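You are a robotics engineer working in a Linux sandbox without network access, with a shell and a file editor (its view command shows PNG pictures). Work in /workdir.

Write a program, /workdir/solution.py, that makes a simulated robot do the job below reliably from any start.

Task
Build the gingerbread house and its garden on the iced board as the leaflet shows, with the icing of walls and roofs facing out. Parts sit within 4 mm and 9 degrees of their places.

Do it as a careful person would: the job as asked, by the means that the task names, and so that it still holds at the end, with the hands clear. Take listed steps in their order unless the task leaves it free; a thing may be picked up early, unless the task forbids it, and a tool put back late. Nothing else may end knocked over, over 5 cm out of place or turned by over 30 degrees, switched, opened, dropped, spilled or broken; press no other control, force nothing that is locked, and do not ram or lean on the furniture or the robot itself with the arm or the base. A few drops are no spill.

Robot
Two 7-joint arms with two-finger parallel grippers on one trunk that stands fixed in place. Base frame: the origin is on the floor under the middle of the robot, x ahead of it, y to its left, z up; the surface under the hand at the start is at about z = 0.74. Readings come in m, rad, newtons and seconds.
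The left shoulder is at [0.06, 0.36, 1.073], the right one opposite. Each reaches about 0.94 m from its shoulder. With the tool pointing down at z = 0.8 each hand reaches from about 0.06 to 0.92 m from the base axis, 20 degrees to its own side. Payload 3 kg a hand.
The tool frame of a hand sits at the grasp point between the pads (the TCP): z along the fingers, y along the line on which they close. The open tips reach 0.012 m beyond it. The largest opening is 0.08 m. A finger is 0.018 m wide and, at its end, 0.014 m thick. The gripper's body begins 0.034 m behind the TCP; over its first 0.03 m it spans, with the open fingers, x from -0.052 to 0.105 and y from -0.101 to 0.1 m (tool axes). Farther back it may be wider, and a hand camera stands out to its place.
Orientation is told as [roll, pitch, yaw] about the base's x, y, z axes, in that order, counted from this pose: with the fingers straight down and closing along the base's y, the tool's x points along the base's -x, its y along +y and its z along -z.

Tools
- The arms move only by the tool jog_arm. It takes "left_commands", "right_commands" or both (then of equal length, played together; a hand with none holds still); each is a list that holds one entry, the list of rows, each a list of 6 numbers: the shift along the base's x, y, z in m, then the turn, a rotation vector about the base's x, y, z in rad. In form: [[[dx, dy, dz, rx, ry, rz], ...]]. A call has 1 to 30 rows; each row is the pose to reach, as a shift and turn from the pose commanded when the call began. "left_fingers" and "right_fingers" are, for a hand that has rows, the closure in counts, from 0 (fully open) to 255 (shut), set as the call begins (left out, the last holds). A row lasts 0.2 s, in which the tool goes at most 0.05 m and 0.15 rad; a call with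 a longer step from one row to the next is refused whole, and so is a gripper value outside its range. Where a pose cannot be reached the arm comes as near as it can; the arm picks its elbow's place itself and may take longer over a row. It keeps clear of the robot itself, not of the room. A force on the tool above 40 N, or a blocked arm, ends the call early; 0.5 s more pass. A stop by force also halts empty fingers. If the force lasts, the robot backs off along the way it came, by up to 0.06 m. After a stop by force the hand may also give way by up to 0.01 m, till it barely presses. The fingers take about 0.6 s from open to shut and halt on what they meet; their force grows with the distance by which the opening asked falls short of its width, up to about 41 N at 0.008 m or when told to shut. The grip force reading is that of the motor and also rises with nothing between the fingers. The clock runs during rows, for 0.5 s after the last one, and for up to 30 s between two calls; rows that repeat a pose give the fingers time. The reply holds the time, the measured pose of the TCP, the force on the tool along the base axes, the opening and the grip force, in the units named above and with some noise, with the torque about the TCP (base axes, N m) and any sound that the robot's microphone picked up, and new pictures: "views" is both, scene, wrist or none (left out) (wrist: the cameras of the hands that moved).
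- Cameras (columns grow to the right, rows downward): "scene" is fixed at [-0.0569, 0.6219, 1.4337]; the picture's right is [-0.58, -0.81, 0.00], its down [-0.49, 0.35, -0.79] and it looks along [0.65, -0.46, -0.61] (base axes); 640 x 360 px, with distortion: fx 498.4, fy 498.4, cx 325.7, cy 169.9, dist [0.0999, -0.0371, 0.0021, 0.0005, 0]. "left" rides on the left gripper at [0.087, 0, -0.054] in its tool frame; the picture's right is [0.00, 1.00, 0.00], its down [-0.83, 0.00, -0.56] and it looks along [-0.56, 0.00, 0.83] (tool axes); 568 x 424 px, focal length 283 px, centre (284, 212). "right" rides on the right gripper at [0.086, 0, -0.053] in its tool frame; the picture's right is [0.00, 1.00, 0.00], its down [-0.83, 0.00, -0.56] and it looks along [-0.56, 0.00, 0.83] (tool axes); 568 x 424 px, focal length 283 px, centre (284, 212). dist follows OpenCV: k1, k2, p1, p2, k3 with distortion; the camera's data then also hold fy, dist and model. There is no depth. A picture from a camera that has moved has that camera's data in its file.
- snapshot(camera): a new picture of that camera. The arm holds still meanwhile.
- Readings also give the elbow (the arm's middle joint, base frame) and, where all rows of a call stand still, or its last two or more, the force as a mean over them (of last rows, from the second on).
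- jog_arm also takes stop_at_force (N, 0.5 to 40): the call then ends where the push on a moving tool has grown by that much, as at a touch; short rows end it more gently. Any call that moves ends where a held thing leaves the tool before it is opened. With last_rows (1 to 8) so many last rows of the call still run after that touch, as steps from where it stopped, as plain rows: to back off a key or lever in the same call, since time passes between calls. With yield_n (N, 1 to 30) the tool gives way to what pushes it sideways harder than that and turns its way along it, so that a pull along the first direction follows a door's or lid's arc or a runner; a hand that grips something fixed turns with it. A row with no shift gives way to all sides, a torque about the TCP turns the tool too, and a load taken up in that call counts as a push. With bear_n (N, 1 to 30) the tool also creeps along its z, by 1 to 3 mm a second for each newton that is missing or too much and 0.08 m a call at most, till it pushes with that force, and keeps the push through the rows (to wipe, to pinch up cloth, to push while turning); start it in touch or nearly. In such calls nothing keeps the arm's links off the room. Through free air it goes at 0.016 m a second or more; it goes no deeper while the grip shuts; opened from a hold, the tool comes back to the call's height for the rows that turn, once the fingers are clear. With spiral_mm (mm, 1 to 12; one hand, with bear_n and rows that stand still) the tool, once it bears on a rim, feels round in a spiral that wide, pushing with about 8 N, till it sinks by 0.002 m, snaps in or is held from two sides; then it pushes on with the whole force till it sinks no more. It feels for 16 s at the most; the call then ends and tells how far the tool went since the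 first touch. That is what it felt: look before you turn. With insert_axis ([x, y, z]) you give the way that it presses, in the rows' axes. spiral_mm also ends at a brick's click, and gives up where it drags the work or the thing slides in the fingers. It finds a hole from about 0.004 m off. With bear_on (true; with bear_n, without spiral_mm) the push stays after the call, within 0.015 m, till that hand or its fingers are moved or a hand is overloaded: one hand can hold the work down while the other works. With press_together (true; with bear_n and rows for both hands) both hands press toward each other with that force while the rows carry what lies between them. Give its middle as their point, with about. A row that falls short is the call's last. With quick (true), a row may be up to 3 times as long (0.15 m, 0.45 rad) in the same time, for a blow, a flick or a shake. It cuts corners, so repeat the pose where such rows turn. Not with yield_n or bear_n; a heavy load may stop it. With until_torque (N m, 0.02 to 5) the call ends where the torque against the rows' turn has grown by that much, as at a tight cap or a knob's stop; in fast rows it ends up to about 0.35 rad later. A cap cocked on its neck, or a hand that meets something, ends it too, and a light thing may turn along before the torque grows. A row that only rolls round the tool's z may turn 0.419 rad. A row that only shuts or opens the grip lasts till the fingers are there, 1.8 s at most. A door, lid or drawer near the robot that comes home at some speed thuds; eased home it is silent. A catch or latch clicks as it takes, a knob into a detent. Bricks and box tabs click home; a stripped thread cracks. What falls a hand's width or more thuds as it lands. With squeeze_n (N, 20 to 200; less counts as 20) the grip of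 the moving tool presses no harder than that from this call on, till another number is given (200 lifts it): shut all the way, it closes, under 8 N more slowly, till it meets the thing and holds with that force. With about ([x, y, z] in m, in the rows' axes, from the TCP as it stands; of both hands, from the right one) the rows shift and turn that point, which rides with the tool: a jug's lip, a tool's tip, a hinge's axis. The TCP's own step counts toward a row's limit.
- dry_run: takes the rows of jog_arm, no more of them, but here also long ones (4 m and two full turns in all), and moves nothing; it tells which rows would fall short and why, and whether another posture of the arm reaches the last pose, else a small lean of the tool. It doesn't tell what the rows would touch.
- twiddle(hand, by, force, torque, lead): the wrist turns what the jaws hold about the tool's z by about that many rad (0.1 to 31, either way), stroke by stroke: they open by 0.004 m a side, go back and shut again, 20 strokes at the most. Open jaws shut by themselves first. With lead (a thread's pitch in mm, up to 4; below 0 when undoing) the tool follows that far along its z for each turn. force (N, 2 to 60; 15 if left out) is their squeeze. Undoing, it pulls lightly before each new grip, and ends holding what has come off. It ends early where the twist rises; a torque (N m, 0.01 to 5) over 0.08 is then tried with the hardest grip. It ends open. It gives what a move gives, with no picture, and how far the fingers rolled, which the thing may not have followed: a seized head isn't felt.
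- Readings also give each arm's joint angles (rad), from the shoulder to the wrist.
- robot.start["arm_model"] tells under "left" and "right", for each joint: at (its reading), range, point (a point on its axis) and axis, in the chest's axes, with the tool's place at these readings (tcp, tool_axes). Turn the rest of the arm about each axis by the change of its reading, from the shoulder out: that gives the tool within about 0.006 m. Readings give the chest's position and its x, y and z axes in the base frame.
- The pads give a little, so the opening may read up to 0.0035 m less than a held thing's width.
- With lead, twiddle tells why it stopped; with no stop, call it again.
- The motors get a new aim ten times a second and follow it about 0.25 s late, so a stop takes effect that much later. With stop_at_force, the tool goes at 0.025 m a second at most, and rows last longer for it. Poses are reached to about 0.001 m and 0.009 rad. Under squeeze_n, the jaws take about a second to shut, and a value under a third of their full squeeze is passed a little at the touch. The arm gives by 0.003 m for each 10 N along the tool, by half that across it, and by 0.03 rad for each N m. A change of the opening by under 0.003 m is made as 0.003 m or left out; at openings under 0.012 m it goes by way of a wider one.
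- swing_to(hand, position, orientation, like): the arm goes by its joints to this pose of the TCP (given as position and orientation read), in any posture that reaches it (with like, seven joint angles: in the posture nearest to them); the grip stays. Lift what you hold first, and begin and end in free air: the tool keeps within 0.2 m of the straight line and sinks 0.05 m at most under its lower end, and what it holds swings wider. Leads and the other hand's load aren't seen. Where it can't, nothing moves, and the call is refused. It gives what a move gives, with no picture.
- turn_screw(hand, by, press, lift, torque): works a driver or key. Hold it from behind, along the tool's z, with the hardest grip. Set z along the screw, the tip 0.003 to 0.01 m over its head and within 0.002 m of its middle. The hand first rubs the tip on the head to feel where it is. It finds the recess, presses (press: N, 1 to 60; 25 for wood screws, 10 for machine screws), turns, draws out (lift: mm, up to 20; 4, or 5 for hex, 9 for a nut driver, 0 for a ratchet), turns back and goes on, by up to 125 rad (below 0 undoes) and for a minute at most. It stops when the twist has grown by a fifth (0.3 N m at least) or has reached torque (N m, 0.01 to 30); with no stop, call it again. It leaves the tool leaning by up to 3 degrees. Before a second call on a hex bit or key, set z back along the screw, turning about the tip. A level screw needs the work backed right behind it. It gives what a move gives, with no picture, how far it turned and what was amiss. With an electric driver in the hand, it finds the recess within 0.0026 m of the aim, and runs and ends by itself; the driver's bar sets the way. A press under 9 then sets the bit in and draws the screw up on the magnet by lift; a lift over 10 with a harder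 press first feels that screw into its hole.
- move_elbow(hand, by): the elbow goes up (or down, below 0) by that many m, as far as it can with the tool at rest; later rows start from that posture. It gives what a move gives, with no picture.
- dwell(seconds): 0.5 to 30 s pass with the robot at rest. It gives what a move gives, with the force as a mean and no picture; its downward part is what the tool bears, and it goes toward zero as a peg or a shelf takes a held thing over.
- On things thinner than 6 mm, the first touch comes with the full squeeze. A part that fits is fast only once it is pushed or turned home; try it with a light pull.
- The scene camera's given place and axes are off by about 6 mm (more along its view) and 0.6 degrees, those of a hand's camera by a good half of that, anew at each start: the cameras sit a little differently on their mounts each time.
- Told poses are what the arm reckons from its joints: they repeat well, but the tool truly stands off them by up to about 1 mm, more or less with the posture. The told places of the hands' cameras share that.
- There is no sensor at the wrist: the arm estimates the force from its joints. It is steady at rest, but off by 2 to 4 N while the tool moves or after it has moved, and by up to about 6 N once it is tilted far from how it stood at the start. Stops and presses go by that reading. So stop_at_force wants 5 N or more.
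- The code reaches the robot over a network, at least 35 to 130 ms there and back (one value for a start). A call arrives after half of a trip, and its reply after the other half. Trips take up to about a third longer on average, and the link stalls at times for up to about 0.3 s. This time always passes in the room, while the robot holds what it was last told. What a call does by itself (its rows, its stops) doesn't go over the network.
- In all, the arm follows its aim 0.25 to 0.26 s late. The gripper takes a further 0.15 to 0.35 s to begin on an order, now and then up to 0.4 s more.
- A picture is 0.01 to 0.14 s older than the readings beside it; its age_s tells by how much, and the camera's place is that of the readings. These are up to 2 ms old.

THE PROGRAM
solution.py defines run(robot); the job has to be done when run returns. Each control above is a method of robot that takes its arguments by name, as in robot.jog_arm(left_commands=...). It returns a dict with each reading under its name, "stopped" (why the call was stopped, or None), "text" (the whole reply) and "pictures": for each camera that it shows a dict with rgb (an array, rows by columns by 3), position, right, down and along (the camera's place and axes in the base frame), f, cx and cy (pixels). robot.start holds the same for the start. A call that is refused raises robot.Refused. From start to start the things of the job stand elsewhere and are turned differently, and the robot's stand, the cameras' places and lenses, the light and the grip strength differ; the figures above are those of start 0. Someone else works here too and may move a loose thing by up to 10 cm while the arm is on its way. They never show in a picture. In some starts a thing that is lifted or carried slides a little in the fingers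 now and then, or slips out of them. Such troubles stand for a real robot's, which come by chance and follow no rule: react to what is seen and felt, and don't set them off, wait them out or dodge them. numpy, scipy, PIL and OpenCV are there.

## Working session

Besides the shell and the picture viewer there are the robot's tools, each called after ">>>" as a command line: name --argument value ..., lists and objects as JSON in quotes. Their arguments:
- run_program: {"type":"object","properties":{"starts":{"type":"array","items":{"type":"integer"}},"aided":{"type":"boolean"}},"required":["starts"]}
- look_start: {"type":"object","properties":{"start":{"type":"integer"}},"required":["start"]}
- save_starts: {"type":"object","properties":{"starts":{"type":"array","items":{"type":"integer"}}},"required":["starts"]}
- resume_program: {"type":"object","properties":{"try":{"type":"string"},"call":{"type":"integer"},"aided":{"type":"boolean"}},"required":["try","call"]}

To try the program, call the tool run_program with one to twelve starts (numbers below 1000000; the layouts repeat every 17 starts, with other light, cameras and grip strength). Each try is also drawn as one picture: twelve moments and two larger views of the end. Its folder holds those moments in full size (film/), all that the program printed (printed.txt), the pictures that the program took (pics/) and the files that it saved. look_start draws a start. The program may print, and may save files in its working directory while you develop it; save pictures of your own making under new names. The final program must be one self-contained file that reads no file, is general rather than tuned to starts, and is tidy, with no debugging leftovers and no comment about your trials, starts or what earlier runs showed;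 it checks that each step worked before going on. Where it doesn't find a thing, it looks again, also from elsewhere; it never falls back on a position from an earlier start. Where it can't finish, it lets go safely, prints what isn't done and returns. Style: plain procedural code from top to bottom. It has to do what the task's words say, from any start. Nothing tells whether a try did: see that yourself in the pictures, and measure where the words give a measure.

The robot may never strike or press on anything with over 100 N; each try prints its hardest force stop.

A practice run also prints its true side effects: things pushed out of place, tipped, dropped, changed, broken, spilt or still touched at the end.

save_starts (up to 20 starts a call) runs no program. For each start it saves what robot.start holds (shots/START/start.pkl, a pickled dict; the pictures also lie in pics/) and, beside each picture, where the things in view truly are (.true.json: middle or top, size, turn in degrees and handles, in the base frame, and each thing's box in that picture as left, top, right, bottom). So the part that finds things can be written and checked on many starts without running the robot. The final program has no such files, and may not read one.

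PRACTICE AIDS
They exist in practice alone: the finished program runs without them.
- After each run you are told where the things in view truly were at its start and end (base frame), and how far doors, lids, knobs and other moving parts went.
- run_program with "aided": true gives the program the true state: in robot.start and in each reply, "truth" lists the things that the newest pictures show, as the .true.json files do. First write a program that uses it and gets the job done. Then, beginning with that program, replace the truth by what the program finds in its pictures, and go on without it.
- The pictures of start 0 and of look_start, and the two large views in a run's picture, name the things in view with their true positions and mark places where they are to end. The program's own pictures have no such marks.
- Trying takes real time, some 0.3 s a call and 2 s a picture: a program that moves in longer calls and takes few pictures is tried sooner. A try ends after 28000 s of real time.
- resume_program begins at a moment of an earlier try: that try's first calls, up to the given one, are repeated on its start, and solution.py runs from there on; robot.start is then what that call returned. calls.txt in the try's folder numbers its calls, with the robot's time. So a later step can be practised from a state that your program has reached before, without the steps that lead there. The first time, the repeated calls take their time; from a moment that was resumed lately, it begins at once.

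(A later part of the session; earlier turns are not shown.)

View /workdir/pics/a.png

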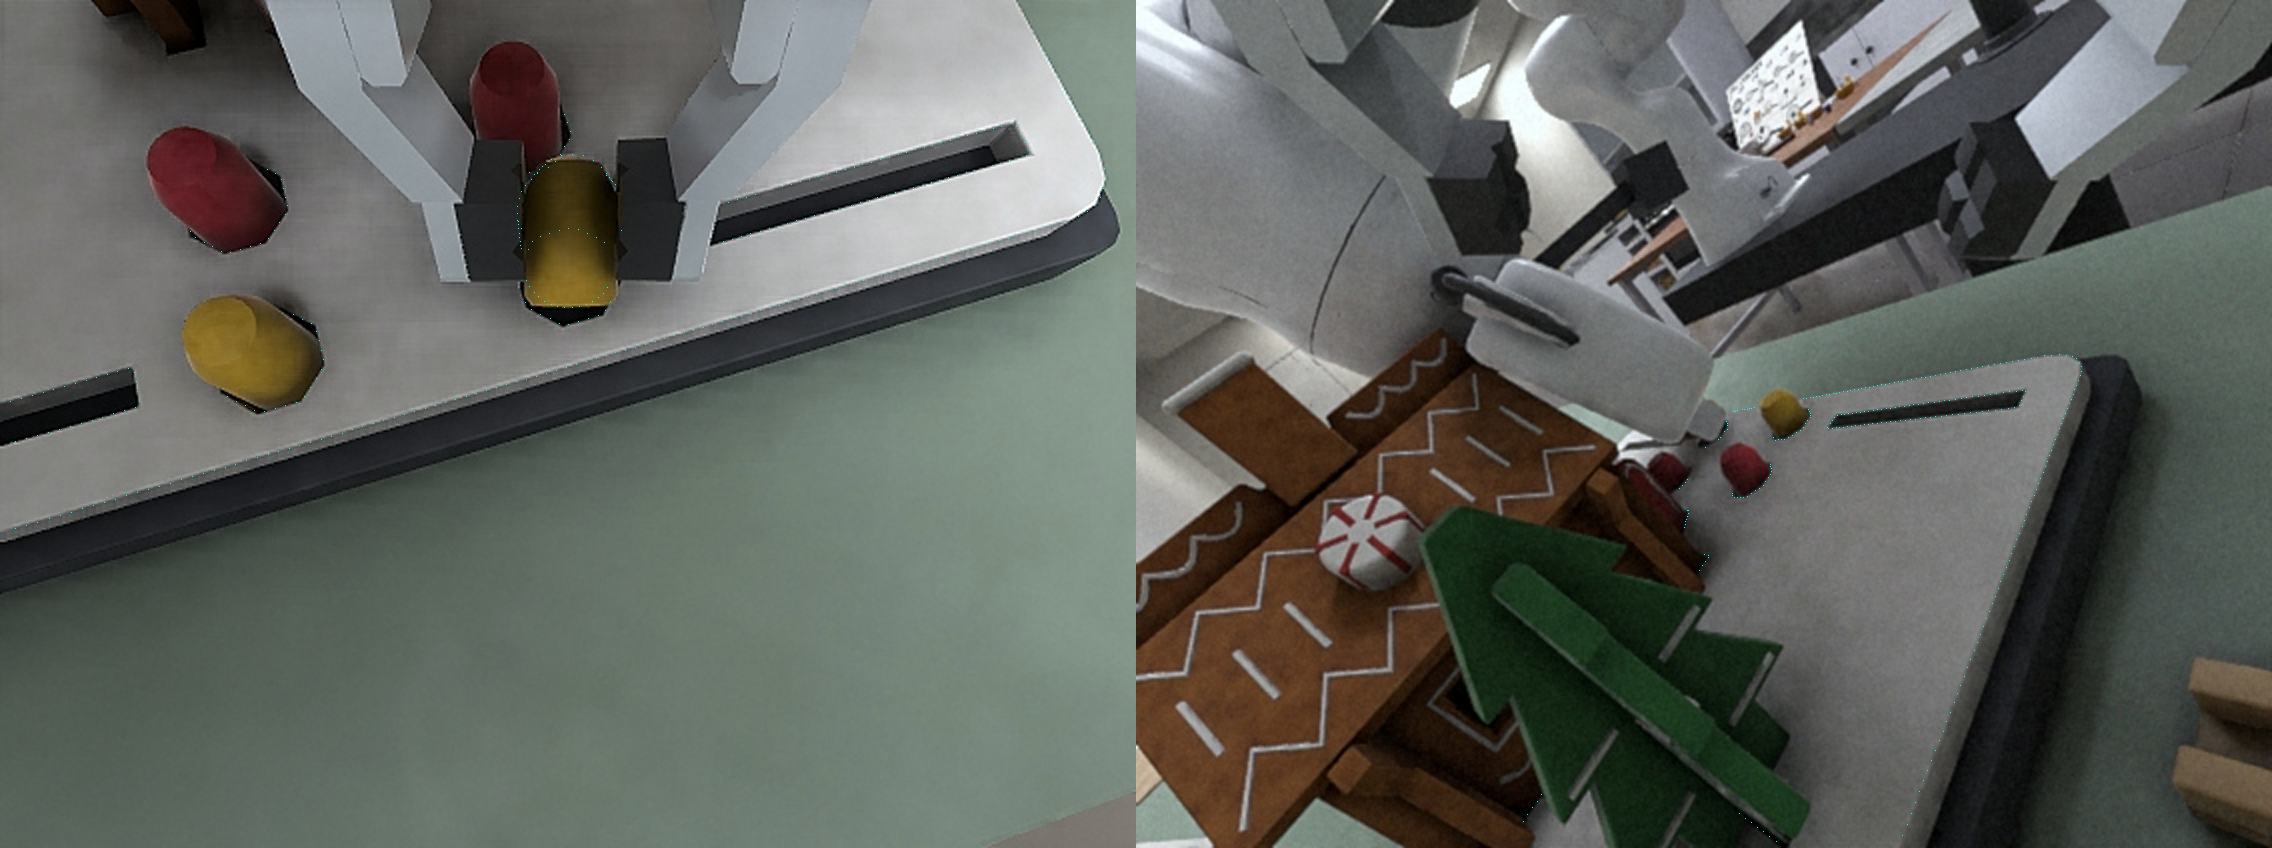

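```bash
cd /workdir; ls; wc -l src/*.py; cat cfg.py; cat src/j_work.py
```

```text
bak
build.py
c1.py
c2.py
cfg.py
dev.py
e1.py
e10.py
e11.py
e12.py
e13.py
e14.py
e15.py
e16.py
e17.py
e18.py
e19.py
e2.py
e20.py
e21.py
e22.py
e23.py
e24.py
e25.py
e26.py
e27.py
e28.py
e29.py
e3.py
e4.py
e5.py
e6.py
e7.py
e8.py
e9.py
ed.py
found0.pkl
found14.pkl
found3.pkl
found7.pkl
found9.pkl
geo.py
kd.py
ks.py
lg.sh
lib0.py
lint.py
m1.py
m2.py
m3.py
m4.py
o1
o1.txt
o2
o2.txt
pics
rev_014_start0.pkl
rev_018_start104.pkl
runs
shots
sol_keep.py
solution.py
src
start0
t1.py
t10.py
t11.py
t12.py
t2.py
t20.py
t21.pkl
t21.py
t22.py
t23.py
t24.py
t25.py
t26.py
t27.py
t28.py
t29.py
t3.py
t30.py
t31.py
t32.py
t33.py
t34.py
t35.py
t36.py
t37.py
t38.py
t4.py
t40.py
t41.py
t42.py
t43.py
t44.py
t45.py
t46.py
t47.py
t48.py
t49.py
t5.py
t50.py
t51.py
t52.py
t53.py
t54.py
t55.py
t56.py
t57.py
t58.py
t59.py
t6.py
t60.py
t61.py
t62.py
t63.py
t64.py
t65.py
t66.py
t7.py
t70.py
t71.py
t72.py
t73.py
t74.py
t75.py
t76.py
t77.py
t78.py
t79.py
t8.py
t80.py
t81.py
t82.py
t83.py
t84.py
t85.py
t86.py
t9.py
t_cal.py
t_col.py
tail_drop.py
tail_log.py
tail_resume.py
tail_survey.py
tt.py
v1.py
v2.py
x_crush.py
x_dry.py
x_gab.py
x_ho.py
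x_lift.py
x_rel.py
x_rel2.py
   290 src/a_geometry.py
   165 src/b_kit.py
   208 src/c_vision.py
   405 src/d_arm.py
   209 src/e_board.py
   296 src/f_search.py
   444 src/g_plan.py
   124 src/h_corner.py
   180 src/i_track.py
   376 src/j_work.py
   181 src/z_main.py
  2878 total
CAP=4500
# ---------------------------------------------------------------------------------------------------
# Taking, passing and placing a part
# ---------------------------------------------------------------------------------------------------

ABOVE_MOUTH = 3 * MM              # where a part stops for a last look before it goes in
ABOVE_SEAT = 0.6 * MM             # where it is let go: a part that is pressed down springs over
PRESSED = 1 * MM                  # but a fir that hangs by its points would be dragged along by the opening fingers
THIN = 7 * MM                     # a grip narrower than this is on a plate's faces
GIVE = 0.8 * MM                   # how much narrower a part looks in a light pinch
STIFFNESS = 26 / MM               # and the newtons by which it is squeezed thinner still
FEEL = np.array([(0, 0), (0, 1), (0, -1), (1, 0), (-1, 0), (0, 0), (1, 1), (-1, -1), (1, -1), (-1, 1),
                 (0, 2), (0, -2), (2, 0), (-2, 0), (3.5, 0), (-3.5, 0)]) * 0.9 * MM


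def viewpoints_on(job, hold, shape, keep_off):
    """The free hand's viewpoints on the hold's stop, from another side than the camera of the hand that works there."""
    hand, stop = OTHER[hold.hand], hold.stop
    tool = stop.pose @ hold.grip
    target = carry(stop.pose, shape["middle"]) + stop.up * stop.rise / 2
    cameras = cameras_around(target, np.array([0.19, 0.24, 0.3, 0.38]))
    own = unit(target - (tool @ job.lens[hold.hand])[:3, 3])
    cost = 1.5 * (cameras.along @ own) ** 2 + 1.5 * np.abs(np.log(cameras.distance / 0.19)) + 0.1 * np.abs(cameras.roll)
    cost += np.abs(cameras.dip - 35 * DEG) + shape["plate"] * (1 - np.abs(cameras.along @ stop.pose[:3, 1]))
    wrist = link_balls(job.arms[hold.hand], hold.joints[None])[0, -1]
    cost += 4 * np.maximum(SIDE[hand] * (wrist[1] - cameras.poses[:, 1, 3]), 0)
    points = carry(shifted(stop.pose, stop.up * (stop.rise + ABOVE_MOUTH)), shape["skin"][::7])
    points = np.vstack([points, points - stop.up * stop.rise])
    blockers = [(thing["shape"]["faces"], thing["pose"]) for thing in parts_near(job, target, 0.2)]
    hand_faces = [face for box in hand_boxes(hold.width) for face in box_faces(box)]
    blockers.append((hand_faces, shifted(tool, stop.up * stop.rise)))
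    own_room = gather(job.table, room_taken(job, hold, shape))
    return viewpoints(job, hand, cameras, cost, points, blockers, [own_room, *keep_off])


def places_to_show(job, part, hold):
    """The hold itself and then, for a plate held by its faces, the same grip at some heights over its stop."""
    yield hold
    for height in (0.05, 0.09, 0.13) if hold.width < THIN else ():
        above = make_stop(shifted(hold.stop.pose, height * UP), 0, RELEASE)
        yield from holds_at(job, hold.hand, [hold], [above], surroundings(job, [part]), 2 * MM).values()


def watch(job, part, hold, before=()):
    """Aims the free hand's camera at the hold's stop, or over it if the part would be hidden there.

    While other holds come before that one, the hand rather waits than takes a poor viewpoint."""
    hand, shape, poor = OTHER[hold.hand], part["shape"], []
    keep_off = [gather(job.table, room_taken(job, each, shape)) for each in (hold, *before)]
    for shown in places_to_show(job, part, hold):
        choices = viewpoints_on(job, shown, shape, keep_off)
        poor = poor or choices
        if aim_camera(job, hand, [each for each in choices if each.hidden < (0.6 if hold.width < THIN else 0.85)]):
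            break
    else:
        shown = not before and aim_camera(job, hand, poor) and hold
    job.watching = shown and SimpleNamespace(hand=hand, aim=job.aim[hand], pose=hold.stop.pose,
                                             shown=None if shown is hold else shown.stop.pose)
    if not (job.watching or park(job, hand)):
        raise Blocked(f"the {hand} hand cannot make way")


def is_watching(job, hold):
    now = job.watching
    return (now and now.hand == OTHER[hold.hand] and gap_between(now.pose, hold.stop.pose)[0] < 0.01
            and gap_between(now.aim, job.aim[now.hand])[0] < 0.01)


def is_hidden(part, view):
    return pixel_index(view, carry(part["pose"], part["shape"]["skin"]))[1].mean() < 0.3


def swung_poses(job, shape, pose, tool, views):
    """By its colour, the poses to which a held part has most likely swung between the pads."""
    moves = np.tile(np.eye(4), (4000, 1, 1))
    moves[:, :3, :3] = Rotation.from_euler("y", job.random.uniform(-np.pi, np.pi, (len(moves), 1))).as_matrix()
    moves[:, [0, 2], 3] = job.random.normal(0, 7 * MM, (len(moves), 2))
    poses = tool @ moves @ inverse(tool) @ pose
    return distinct(shape, poses, colour_score(shape, poses, views, 80, 0.7)[0], 5, 5 * MM)


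def fit_held(job, hand, views, felt=False):
    """Fits the part that the hand holds. It may have slid and turned between the pads.

    The hand's own camera sees a plate edge on. That view alone can't tell how far it has slid.
    Where the part was felt to go into its seat, it takes a sure fit to say otherwise."""
    part, shape = job.held[hand], job.held[hand]["shape"]
    squeezed = GIVE + min(grip_force(job, hand), SQUEEZE) / STIFFNESS
    if job.width[hand] < THIN:
        squeezed = max(job.width[hand] - job.reading[hand + "_opening"], -0.5 * MM)
    shape = squashed(shape, inverse(job.in_hand[hand]), 1 - squeezed / job.width[hand])
    tool = shifted(tool_pose(job, hand), job.sag[hand])
    play = 1 if job.width[hand] < THIN else 3
    spread = np.array([4 * MM, play * 0.3 * MM, 4 * MM, play * 0.005, 0.07, play * 0.005])
    pose, views = tool @ job.in_hand[hand], [in_scene(job, view, [part]) for view in views]
    blind = job.width[hand] < THIN and is_hidden(part, views[1])
    fit = tracked_fit(job, shape, pose, views, spread, tool, 0 if blind else 20)
    if fit.sureness < LIKELY and not blind:
        swung = max((tracked_fit(job, shape, start, views, spread, tool, 4)
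                     for start in swung_poses(job, shape, pose, tool, views)), key=lambda each: each.sureness * each.merit)
        fit = swung if swung.sureness > SURE and swung.merit > fit.merit else fit
    if felt and fit.sureness < SURE and fit.colour > 0.5:
        return
    if is_doubtful(fit):
        raise Trouble(f"the {part['kind']} is not seen well in the {hand} hand")
    part["pose"], job.in_hand[hand] = fit.pose, inverse(tool) @ fit.pose


def both_views(job, hand):
    return [on_board(job, take_view(job, each)) for each in (hand, OTHER[hand])]


def measure_held(job, hand, felt=False):
    """Sees with both cameras where the held part is against the board. Gives the views."""
    views = both_views(job, hand)
    job.sag[hand] = views[0]["sag"]
    fit_held(job, hand, views, felt)
    return views


def measure_at(job, part, hold):
    """Measures the held part over the hold's stop. If it is hidden there, it is first held up to the watching hand."""
    hand, hover = hold.hand, shifted(hold.stop.pose, hold.stop.lift)
    if not is_watching(job, hold):
        watch(job, part, hold)
    shown = job.watching.shown if job.watching else None
    if shown is not None and try_travel(job, hand, shown @ inverse(job.in_hand[hand])):
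        measure_held(job, hand)
        travel(job, hand, hover @ inverse(job.in_hand[hand]))
    measure_held(job, hand)


def sees_load(job, hand):
    """Looks at the held part, wherever the hand is. Gives whether it was seen."""
    part = job.held[hand]
    try:
        measure_at(job, part, SimpleNamespace(hand=hand, grip=inverse(job.in_hand[hand]), width=job.width[hand], cost=0,
                                              joints=joint_angles(job, hand), stop=make_stop(part["pose"], 0, RELEASE)))
    except Trouble as trouble:
        print(trouble)
        return False
    return True


def squeeze(job, hand, shape, width, least):
    """Closes the fingers on a part of about that width. Gives the opening at which they hold it, or 0.

    Only a plate's faces bear the whole squeeze. Elsewhere the fingers go just far enough to press lightly.
    They make no step under 3 mm, so they come to a slightly narrower opening by way of a wider one."""
    if width < THIN:
        return set_opening(job, hand, 0)
    under, stride, enough = (2 * MM, 1.2 * MM, 2) if "soft" in shape else (3.5 * MM, 3.2 * MM, 4)
    for count, opening in enumerate(np.arange(width - under, least - under, -stride)):
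        if count and stride < 3 * MM:
            set_opening(job, hand, opening + 7 * MM)
        set_opening(job, hand, opening)
        if grip_force(job, hand) > enough:
            return job.reading[hand + "_opening"]
    return 0


def ease_grip(job, hand):
    """Lets a hand hold its part lightly, for the squeezes of two hands add up."""
    if grip_force(job, hand) > 14:
        set_opening(job, hand, job.reading[hand + "_opening"] - 0.9 * MM)


def close_on(job, part, hold, tool):
    """Comes in along the fingers, with care, and shuts them on the part."""
    hand = hold.hand
    stopped = follow(job, hand, [tool @ shift(z=-35 * MM), tool @ shift(z=-15 * MM)], 5 * MM, stop_at_force=TOUCH)
    stopped = stopped or follow(job, hand, [tool], 2 * MM, stop_at_force=TOUCH)
    if stopped and gap_between(job.aim[hand], tool)[0] < 4 * MM:
        stopped = follow(job, hand, [job.aim[hand] @ shift(z=-0.7 * MM)], 2 * MM)
    if not stopped:
        if job.held[OTHER[hand]] is part:
            ease_grip(job, OTHER[hand])
        low, high = hold.width + np.array((-20, 20) if hasattr(hold, "rough") else (-7.5, 2.5)) * MM
        low = max(low, 2.5 * MM)
        if low < squeeze(job, hand, part["shape"], hold.width, low) < high:
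            short = (inverse(tool_pose(job, hand)) @ tool)[:3, 3] * (1, 0, 1)
            job.held[hand], job.width[hand], job.sag[hand] = part, hold.width, np.zeros(3)
            job.in_hand[hand] = shifted(inverse(hold.grip), short)
            return
        stopped = f"the fingers shut to {job.reading[hand + '_opening'] / MM:.0f} mm"
        set_opening(job, hand, free_opening(part["shape"], hold.grip, hold.width, SPARE))
    follow(job, hand, [tool @ shift(z=-STAND_OFF)], 10 * MM)
    raise Trouble(f"the {hand} hand did not get hold of the {part['kind']}: {stopped}")


def approach(job, part, hold, pose):
    """Takes the hand to where it waits before it grips the part at this pose, with the fingers just wide enough."""
    opening = free_opening(part["shape"], hold.grip, hold.width, hold.stop.spare if hasattr(hold, "stop") else SPARE)
    travel(job, hold.hand, pose @ hold.grip @ shift(z=-STAND_OFF), opening)


def seen_change(job, part, hand):
    """How the resting part truly lies against its known pose, as the hand sees it from close by.

    If the view speaks against that pose, it is trouble. But not for a second time, when a look all round has found
    the part there again."""
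    shape, views = part["shape"], [in_scene(job, take_view(job, hand), [part])]
    spread = np.array([2 * MM, 2 * MM, 0.5 * MM, 0.015, 0.015, 0.03])
    fit = tracked_fit(job, shape, part["pose"], views, spread, shift(*middle_of(part)), 6)
    if is_doubtful(fit) or misfit(shape, fit.pose, part["pose"])[0] > 5 * MM:
        if np.linalg.norm(part.get("doubted", 0) - middle_of(part)) < 2 * MM:
            return np.eye(4)
        part["doubted"] = middle_of(part)
        raise Trouble(f"the {part['kind']} is not seen where it was")
    change = fit.pose @ inverse(part["pose"])
    return shift(*carry(change, middle_of(part)) - middle_of(part)) if is_round(shape) else change


def feel_along(job, hand, poses, step, force=TOUCH):
    """Moves a hand with its load till it touches something. The free hand makes way if the arms come too close."""
    other, stopped = OTHER[hand], follow(job, hand, poses, step, stop_at_force=force)
    if stopped == OUT_OF_REACH and "other arm" in job.reading["text"]:
        job.setbacks[other] += [job.aim[other]] * 2
        if park(job, other):
            stopped = follow(job, hand, poses[-1:], step, stop_at_force=force)
    return stopped


def take(job, part, hold):
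    """Looks at the resting part, grips it and lifts it."""
    hand, stop = hold.hand, hold.stop
    change = seen_change(job, part, hand)
    part["pose"] = change @ part["pose"]
    close_on(job, part, hold, change @ stop.pose @ hold.grip)
    stopped = feel_along(job, hand, [shifted(job.aim[hand], stop.lift)], 5 * MM, 2 * TOUCH)
    if stopped:
        let_go(job, hand, RELEASE)
        raise Trouble(f"the {part['kind']} is stuck: {stopped}")


def let_go(job, hand, spare):
    """Opens the fingers a little, and draws them back. A plate first comes to rest between fingers that stand ajar."""
    shape, job.held[hand] = job.held[hand]["shape"], None
    if job.width[hand] < THIN:
        set_opening(job, hand, job.width[hand] + RELEASE / 2)
    set_opening(job, hand, free_opening(shape, inverse(job.in_hand[hand]), job.width[hand], spare))
    follow(job, hand, [job.aim[hand] @ shift(z=-STAND_OFF)], 8 * MM)


def set_down(job, hand):
    """Lowers the held part onto a free spot of the table, however it hangs in the fingers, and lets go."""
    if not job.held[OTHER[hand]]:
        park(job, OTHER[hand])
    any(try_travel(job, hand, shifted(tool, HOVER * UP)) for tool in laying_poses(job, hand))
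    part, tips = job.held[hand], carry(job.aim[hand], box_corners(hand_boxes(job.width[hand] + SPARE)))
    height = min(lowest_corner(part["shape"], part["pose"][None])[0], tips[:, 2].min() - 1 * MM) - job.table
    follow(job, hand, [shifted(job.aim[hand], (1 * MM - height) * UP)], 2 * MM, stop_at_force=TOUCH)
    let_go(job, hand, SPARE)


def hand_over(job, part, giver, taker, meeting):
    """Passes the part from the giving hand to the taker's hold."""
    park(job, taker.hand)
    travel(job, giver, meeting @ inverse(job.in_hand[giver]))
    approach(job, part, taker, meeting)
    job.sag[giver] = np.zeros(3)
    fit_held(job, giver, [take_view(job, hand) for hand in (giver, taker.hand)])
    if not hands_fit_together(SimpleNamespace(grip=inverse(job.in_hand[giver]), width=job.width[giver]), taker):
        raise Trouble(f"the {part['kind']} has slid in the {giver} hand")
    close_on(job, part, taker, part["pose"] @ taker.grip)
    let_go(job, giver, SPARE)
    park(job, giver)


def bring_to(job, hand, pose):
    """The tool's pose that brings the held part to this pose. The hand first turns, if that is worth it."""
    part = job.held[hand]
    pose = nearest_twin(part["shape"], part["pose"], pose)
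    if gap_between(pose, part["pose"])[1] * part["shape"]["radius"] > 0.4 * MM:
        turned = frame(pose[:3, :3], part["pose"][:3, 3] + 1 * MM * UP) @ inverse(job.in_hand[hand])
        follow(job, hand, [turned], 5 * MM)
    return frame(job.aim[hand][:3, :3], tool_pose(job, hand)[:3, 3] + pose[:3, 3] - part["pose"][:3, 3])


def put(job, part, hold):
    """Carries the part to the hold's stop, sets it in by sight and touch, and lets go."""
    hand, stop, shape = hold.hand, hold.stop, part["shape"]
    travel(job, hand, shifted(stop.pose, stop.lift) @ inverse(job.in_hand[hand]))
    measure_at(job, part, hold)
    around, drop = surroundings(job, [part]), stop.up * (stop.rise + ABOVE_MOUTH)
    short = -PRESSED if "pointed" in shape and hold.width > THIN else ABOVE_SEAT
    for count, feel in enumerate(FEEL @ turn(z=-heading_of(stop.pose))[:2, :3]):
        if count % 5 == 2 or job.watching and not is_watching(job, hold):
            measure_at(job, part, hold)
        if stop_clearance(around, stop.pose @ inverse(job.in_hand[hand]), hold.width, stop) < -1 * MM:
            raise Trouble(f"the {part['kind']} has slid too far in the {hand} hand")
        mouth = shifted(stop.pose, drop + feel)
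        for _ in range(3):
            feel_along(job, hand, [bring_to(job, hand, mouth)], 4 * MM)
            measure_held(job, hand)
            if corner_gap(shape, part["pose"], mouth) < 2 * MM:
                break
        above = bring_to(job, hand, mouth)
        if feel_along(job, hand, [above, shifted(above, short * stop.up - drop)], 2 * MM):
            follow(job, hand, [shifted(job.aim[hand], short * UP)], 2 * MM)
        views = measure_held(job, hand, corner_gap(shape, part["pose"], stop.pose) < 2.5 * MM)
        if is_home(part, stop):
            roomy = stop_clearance(around, job.aim[hand], hold.width, make_stop(stop.pose, 0, SPARE)) > 2.5 * MM
            let_go(job, hand, SPARE if roomy else RELEASE)
            part["pose"] = stop.rest if is_round(shape) else part["pose"]
            return
        glance_over(job, views)
        feel_along(job, hand, [shifted(above, 2 * MM * stop.up)], 5 * MM, 2 * TOUCH)
        if job.doubts:
            break
    job.doubts = job.doubts or [stop.pose[:3, 3]]
    raise Trouble(f"the {part['kind']} does not go in")


def corner_gap(shape, pose, goal):
    """The farthest that any corner of the part is from where it should be."""
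    corners = [carry(each, shape["corners"]) for each in (pose, nearest_twin(shape, pose, goal))]
    return np.linalg.norm(corners[0] - corners[1], axis=1).max()


def is_home(part, stop):
    """Whether the held part may be let go at the stop. What is halfway into its slot or hole drops in by itself."""
    shape, pose = part["shape"], part["pose"]
    leeway = 4.8 * MM if shape["plate"] and stop.rise == SLOT_DEPTH else 3.5 * MM
    return corner_gap(shape, pose, stop.pose) < leeway or is_round(shape) and corner_gap(shape, pose, stop.rest) < 6.5 * MM


def check_placed(job, part, hand):
    """Sees how the part that was just let go has come to rest, and whether its neighbours have stayed."""
    views = both_views(job, hand)
    if part["shape"]["plate"] and is_hidden(part, in_scene(job, views[1], [part])):
        views = look_around(job, middle_of(part), ((-60, 40), (0, 50))) or views
    fit = tracked_fit(job, part["shape"], part["pose"], [in_scene(job, view, [part]) for view in views],
                      np.repeat([2 * MM, 0.04], 3), shift(*middle_of(part)), 8)
    if is_doubtful(fit):
        raise Trouble(f"the {part['kind']} has not stayed where it was let go")
    part["pose"] = settled(job, part["shape"], fit.pose)
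    glance_over(job, views)


def move_part(job, part, plan):
    """Makes one leg of the part's way. Holds and viewpoints that led to trouble are noted as setbacks."""
    hand = plan.first.hand
    try:
        if not job.held[hand]:
            for each in HANDS:
                if is_twisted(job, each):
                    park(job, each)
            approach(job, part, plan.first, plan.first.stop.pose)
            if plan.last:
                watch(job, part, plan.last, [plan.first])
            elif not park(job, OTHER[hand]):
                raise Blocked(f"the {OTHER[hand]} hand cannot make way")
            take(job, part, plan.first)
        if plan.last:
            put(job, part, plan.last)
            check_placed(job, part, hand)
        elif hasattr(plan.first, "rough"):
            set_down(job, hand)
        else:
            hand_over(job, part, hand, plan.taker, plan.meeting)
    except Trouble:
        job.setbacks[hand] += [hold.stop.pose @ hold.grip for hold in (plan.first, plan.last) if hasattr(hold, "stop")]
        job.setbacks[OTHER[hand]].append(job.aim[OTHER[hand]])
        job.watching = None
        raise


def push(job, part, plan):
    """Slides the part along the table with a finger."""
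    hand = plan.hand
    park(job, OTHER[hand])
    travel(job, hand, plan.start @ shift(z=-STAND_OFF), plan.opening)
    follow(job, hand, [plan.start, shifted(plan.start, plan.stroke)], 3 * MM, stop_at_force=TOUCH)
    follow(job, hand, [shifted(job.aim[hand], -0.1 * plan.stroke) @ shift(z=-STAND_OFF)], 8 * MM)
    part["pose"] = shifted(part["pose"], plan.stroke)
    return True
```

```bash
cd /workdir; cat src/i_track.py src/z_main.py
```

```text
# ---------------------------------------------------------------------------------------------------
# Keeping track of the parts
# ---------------------------------------------------------------------------------------------------

SEATED = 3 * MM, 6 * DEG          # how near its place a part has to be seen
WIDE_LOOKS = [(0.04, 0.33, 0, 45, 0.38), (-0.08, 0.36, 0, 80, 0.33), (0.05, 0.38, 75, 48, 0.35),
              (0.17, 0.33, 10, 80, 0.3), (0.07, 0.33, -75, 48, 0.36)]
WIDER_LOOKS = [(-0.1, 0.12, -20, 75, 0.3), (0.15, 0.12, -30, 65, 0.3), (0.1, 0.55, 40, 60, 0.33),
               (-0.1, 0.55, 40, 75, 0.33), (-0.02, 0.3, 130, 60, 0.3)]


def middle_of(part):
    return carry(part["pose"], part["shape"]["middle"])


def missing_parts(job):
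    return [part for part in job.parts if part["pose"] is None]


def parts_near(job, point, radius):
    return [part for part in resting_parts(job)
            if np.linalg.norm(middle_of(part) - point) < radius + part["shape"]["radius"]]


def nearest_twin(shape, pose, goal):
    """Of all poses that serve as the goal, the one that is turned most like the pose."""
    if is_round(shape):
        relative = inverse(goal) @ pose
        return goal @ turn(z=np.arctan2(relative[1, 0] - relative[0, 1], relative[0, 0] + relative[1, 1]))
    return min((goal @ twin for twin in shape["twins"]), key=lambda twin: gap_between(twin, pose)[1])


def misfit(shape, pose, goal):
    """How far a part's middle is from where it should be, and by what angle the part is turned."""
    centre = shift(*shape["middle"])
    return gap_between(pose @ centre, nearest_twin(shape, pose, goal) @ centre)


def part_in_place(job, step):
    for part in resting_parts(job):
        if part["kind"] == step["kind"]:
            distance, angle = misfit(part["shape"], part["pose"], job.board["pose"] @ step["pose"])
            if distance < SEATED[0] and angle < SEATED[1]:
                return part
    return None


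def is_built_on(job, part):
    """Whether the part is in its place with another one on it. That one hides it, and would show if it had moved."""
    names = {step["name"] for step in STEPS if step["kind"] == part["kind"] and part_in_place(job, step) is part}
    return any(names & set(step["rests_on"]) and part_in_place(job, step) for step in STEPS)


def on_board(job, view):
    """The view with its camera set right by the board's edges, and the sag: how that moves the hand's tool."""
    spread = np.repeat([0.5 * MM, 0.001], 3)
    seen = fit_pose(BOARD, job.board["pose"], [in_scene(job, view, [job.board])], spread, (4, 3, 2, 2), view["camera"])[0]
    change, tool = job.board["pose"] @ inverse(seen), view["told_tool"][:3, 3]
    return dict(view, camera=change @ view["camera"], sag=carry(change, tool) - tool)


def look_around(job, point, looks=((-70, 42), (0, 80), (15, 42), (90, 50)), distance=0.24):
    """Views of a point from several sides, by the free hands."""
    views = []
    for hand in [hand for hand in HANDS if not job.held[hand]]:
        if not job.held[OTHER[hand]]:
            park(job, OTHER[hand])
        views += [look_at(job, hand, point, SIDE[hand] * heading * DEG, dip * DEG, distance) for heading, dip in looks]
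    return [on_board(job, view) for view in views if view]


def look_over_table(job, looks):
    """Views of the table on both sides of the board."""
    views = []
    for hand in [hand for hand in HANDS if not job.held[hand]]:
        for ahead, out, heading, dip, distance in looks:
            target = np.r_[job.board["pose"][:2, 3] + (ahead, SIDE[hand] * out), job.table + 0.02]
            views.append(look_at(job, hand, target, SIDE[hand] * heading * DEG, dip * DEG, distance))
        park(job, hand)
    return [view for view in views if view]


def fit_in_place(job, part, views):
    """The fit of a resting part at its pose, in the views that show it best."""
    views = best_views([in_scene(job, view, [part]) for view in views], middle_of(part), 6)
    return max((judged_fit(part["shape"], part["pose"], views, np.repeat([spread * MM, spread * 0.015], 3), reaches)
                for spread, reaches in ((0.3, (2.5, 2, 2)), (1, (4, 3, 2, 2)))), key=lambda fit: fit.sureness)


def glance_over(job, views, doubt=0.12):
    """Notes the places of nearby parts that these views speak against, for a closer look."""
    for part in resting_parts(job):
        close = [view for view in views if np.linalg.norm(view["camera"][:3, 3] - middle_of(part)) < 0.36]
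        fit = close and not is_built_on(job, part) and fit_in_place(job, part, close)
        if fit and fit.sureness < doubt and fit.evidence > 60:
            job.doubts += [middle_of(part)] * all(np.linalg.norm(middle_of(part) - place) > 0.08 for place in job.doubts)


def review(job, part, views, doubt):
    """Checks a resting part in views from all round. It gets a new pose if it has moved, and none if it is gone."""
    shape, pose, stayed = part["shape"], part["pose"], fit_in_place(job, part, views)
    same = misfit(shape, stayed.pose, pose)[0] < 1.5 * MM
    if stayed.sureness > CERTAIN and same or stayed.evidence < 40:
        return
    starts = [stayed.pose] + [pose @ turn(x=angle * DEG) for angle in (-12, 12) if shape["plate"]]
    moved = max((refit(job, shape, start, stayed.views, [part]) for start in starts), key=lambda fit: fit.merit)
    moved = best_nearby(job, shape, moved, [part])
    if moved.sureness > max(SURE, stayed.sureness + 0.2) and moved.evidence > 0.7 * stayed.evidence:
        part["pose"] = settled(job, shape, moved.pose)
    elif stayed.sureness > SURE and not same:
        part["pose"] = settled(job, shape, stayed.pose)
    elif stayed.sureness < doubt:
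        part["pose"] = None


def search_near(job, point, views):
    """Looks for missing parts around a point, in views of it, and checks the other parts there."""
    hints = []
    for doubt, needed in ((0.1, SURE), (0.25, LIKELY)):
        for part in sorted(parts_near(job, point, 0.15), key=lambda each: -middle_of(each)[2]):
            if not is_built_on(job, part):
                review(job, part, views, doubt)
        hints = search_missing(job, views, point, np.array([0.16, 0.16, 0.16]), needed)
    return hints


def find_parts(job, places=()):
    """Looks at the places, and then farther afield, till no part is missing."""
    places, looks = list(places), [WIDE_LOOKS, WIDER_LOOKS]
    for _ in range(10):
        if places:
            place = places.pop(0)
            hints = search_near(job, place, look_around(job, place))
            places += [hint for hint in hints if np.linalg.norm(hint - place) > 0.05][:1]
        elif looks and missing_parts(job):
            job.overview += look_over_table(job, looks.pop(0))
            places = search_table(job)
        if not missing_parts(job):
            break
    job.overview = []


def look_after(job, part, lost):
    """Looks over the place where the part was last, once the hands are empty."""
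    place = np.r_[middle_of(part)[:2], floor_height(job, middle_of(part)) + 0.02]
    if lost:
        part["pose"] = None
    find_parts(job, [place])


def is_laid_out(job, part):
    """Whether the part seems to stand in a rack if it is a plate, and else to rest the right way up."""
    shape = part["shape"]
    return is_racked(job, part) if shape["plate"] else part["pose"][2, :3] @ shape["rests"][0][2, :3] > 0.95


def search_table(job):
    return search_missing(job, job.overview, job.board["pose"][:3, 3] + (0.03, 0, 0), np.array([0.3, 0.7, 0.1]), SURE)


def survey(job):
    """Finds the board, the leaflet, the racks and all parts. The plates in the racks help to calibrate the cameras.

    A part that seems to rest oddly from afar is looked for anew from close by."""
    close = find_board(job)
    wide = look_over_table(job, WIDE_LOOKS)
    job.leaflet.update(pose=find_leaflet(job, close + wide[::len(WIDE_LOOKS)]), margin=3 * MM)
    job.overview = wide + close[::3]
    search_table(job)
    job.fixtures += racks_under(job, job.parts)
    calibrate(job, close + wide, [job.board] + [part for part in job.parts if is_racked(job, part)], (4, 3, 3, 2, 2, 2))
    for part in resting_parts(job):
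        part["pose"] = settled(job, part["shape"], part["pose"])
    if missing_parts(job):
        find_parts(job, search_table(job))
    for part in job.parts:
        if part["pose"] is not None and not is_laid_out(job, part):
            look_after(job, part, True)
    job.fixtures[2:] = racks_under(job, job.parts)
    job.overview = []
# ---------------------------------------------------------------------------------------------------
# The job
# ---------------------------------------------------------------------------------------------------

LEGS = 14                         # how many moves are spent on a step before it is put off, and again after that


class Stuck(Trouble):
    """No move toward a step was found."""


def new_job(robot):
    """All that the program knows, at the start."""
    def each_hand(make):
        return {hand: make(hand) for hand in HANDS}

    start = robot.start
    job = SimpleNamespace(robot=robot, reading=start, random=np.random.default_rng(1), table=0.74,
                          board=None, leaflet=None, fixtures=[], overview=[], doubts=[], watching=None,
                          parts=[dict(kind=step["kind"], shape=SHAPES[step["kind"]], pose=None) for step in STEPS],
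                          held=dict.fromkeys(HANDS), in_hand={}, width={}, sag={},
                          setbacks=each_hand(lambda hand: []), arms=each_hand(lambda hand: read_arm(start, hand)),
                          mount=dict.fromkeys(HANDS, np.eye(4)), offset=dict.fromkeys(HANDS, np.zeros(3)),
                          bias=dict.fromkeys(HANDS, np.zeros(3)), balance=dict.fromkeys(HANDS, (1, 1, 1)))
    job.aim = each_hand(lambda hand: tool_pose(job, hand))
    job.lens = each_hand(lambda hand: inverse(job.aim[hand]) @ make_view(start["pictures"][hand])["told"])
    return job


def goal_on_supports(job, step):
    """The step's goal, shifted toward where the parts that it rests on truly stand."""
    goal = job.board["pose"] @ step["pose"]
    mouth = goal[:3, 3] + step["rise"] * UP / 2
    offsets = [np.zeros(3)]
    for support in [each for each in STEPS if each["name"] in step["rests_on"]]:
        part = part_in_place(job, support)
        meant = nearest_twin(part["shape"], part["pose"], job.board["pose"] @ support["pose"])
        offsets += [carry(part["pose"] @ inverse(meant), mouth) - mouth] * 2
    return shifted(goal, np.mean(offsets, 0) * (1, 1, 0))


def done_steps(job):
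    """The parts that are in place on all that they need, by the names of their steps."""
    done = {}
    for step in STEPS:
        part = part_in_place(job, step)
        if part and step["needs"] <= set(done):
            done[step["name"]] = part
    return done


def ready_steps(job):
    """The steps that are not done, but could be."""
    done = set(done_steps(job))
    return [step for step in STEPS if step["name"] not in done and step["needs"] <= done]


def is_stray(job, part):
    """Whether a spare part is on the board, but not with its foot next to a place that is ready for it."""
    places = [nearest_twin(part["shape"], part["pose"], job.board["pose"] @ step["pose"])
              for step in ready_steps(job) if step["kind"] == part["kind"]]
    return (floor_height(job, middle_of(part)) > job.table
            and all(gap_between(part["pose"], place)[0] > 8 * MM for place in places))


def spare_parts(job):
    return [part for part in resting_parts(job) if not among(part, done_steps(job).values())]


def next_move(job, step):
    """The part to move for this step, and its stops. What lies astray on the board is cleared off first."""
    goal, spare = goal_on_supports(job, step), spare_parts(job)
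    held = [part for part in job.held.values() if part]
    strays = sorted((part for part in spare if is_stray(job, part)), key=lambda part: -middle_of(part)[2])
    fitting = sorted((part for part in spare if part["kind"] == step["kind"]),
                     key=lambda part: (part.get("cornered", 0), np.linalg.norm(middle_of(part) - goal[:3, 3])))
    if not held + strays + fitting:
        raise Stuck(f"no {step['kind']} was found")
    part = (held + strays + fitting)[0]
    if part["kind"] == step["kind"] and all(stray is part for stray in strays):
        return part, goal_stops(part["shape"], goal, step["rise"])
    return part, waiting_stops(job, part, surroundings(job, [part]))


def make_room(job, part, stops):
    """Where no way leads to the stops: sets a neighbour aside, or brings the part out to a better place."""
    other, plan = clearing_plan(job, part, stops, spare_parts(job))
    if plan:
        return carry_out(job, other, plan)
    if all_holds(job, grips_of(part["shape"]), stops, surroundings(job, [part])):
        plan = find_plan(job, part, other_stops(job, part)) or turning_plan(job, part)
        if plan:
            return carry_out(job, part, plan)
        part["cornered"] = part.get("cornered", 0) + 1
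        ways = [(rough_plan, carry_out), (pushing_plan, push)]
        for planner, mover in ways if part["cornered"] % 3 else ways[::-1]:
            plan = planner(job, part)
            if plan:
                return mover(job, part, plan) and look_after(job, part, True)
    look_after(job, part, False)
    raise Stuck(f"no way was found to move the {part['kind']}")


def carry_out(job, part, plan):
    """Moves the part by the plan, and gives whether that went well. If something may have moved, it looks again."""
    try:
        move_part(job, part, plan)
    except Trouble as trouble:
        print(trouble)
        holders = [hand for hand in HANDS if job.held[hand]]
        if not (isinstance(trouble, Blocked) or holders and sees_load(job, holders[0])):
            empty_hands(job)
            look_after(job, part, bool(holders) or isinstance(trouble, Dropped))
        return False
    return True


def work_on(job, step):
    """One move toward the step."""
    holding = any(job.held.values())
    if missing_parts(job) and not holding:
        find_parts(job, [job.board["pose"][:3, 3]])
    part, stops = next_move(job, step)
    plan = find_plan(job, part, stops) or holding and find_plan(job, part, other_stops(job, part))
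    if plan:
        carry_out(job, part, plan)
    elif holding:
        empty_hands(job)
        look_after(job, part, True)
    else:
        make_room(job, part, stops)


def empty_hands(job):
    for hand in HANDS:
        if job.held[hand]:
            set_down(job, hand)


def clear_hands(job):
    for hand in HANDS + HANDS[:1]:
        park(job, hand)


def build(job):
    """Works through the leaflet's steps in their order, and goes back to any that has come undone.

    A step that will not work is put off till the others have made room."""
    legs = dict.fromkeys([step["name"] for step in STEPS], 0)
    looked_over = False
    while True:
        steps = [step for most in (LEGS, 2 * LEGS) for step in ready_steps(job) if legs[step["name"]] < most]
        try:
            if job.doubts:
                find_parts(job, [job.doubts.pop(0)])
            elif steps:
                legs[steps[0]["name"]] += 1
                looked_over = False
                work_on(job, steps[0])
            elif looked_over:
                return
            else:
                looked_over = True
                looks = (-80, 35), (-25, 35), (10, 70)
                glance_over(job, look_around(job, job.board["pose"][:3, 3] + 0.03 * UP, looks, 0.26), 0.4)
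        except Trouble as trouble:
            print(trouble)
            if isinstance(trouble, Stuck):
                legs[steps[0]["name"]] += 4


def run(robot):
    job = new_job(robot)
    for stages in ((survey, build), (empty_hands,), (clear_hands,)):
        try:
            for stage in stages:
                stage(job)
        except Trouble as trouble:
            print(trouble)
    undone = [step["name"] for step in STEPS if not (job.board and step["name"] in done_steps(job))]
    print("Not done: " + ", ".join(undone) if undone else "The house and its garden are built.")
```

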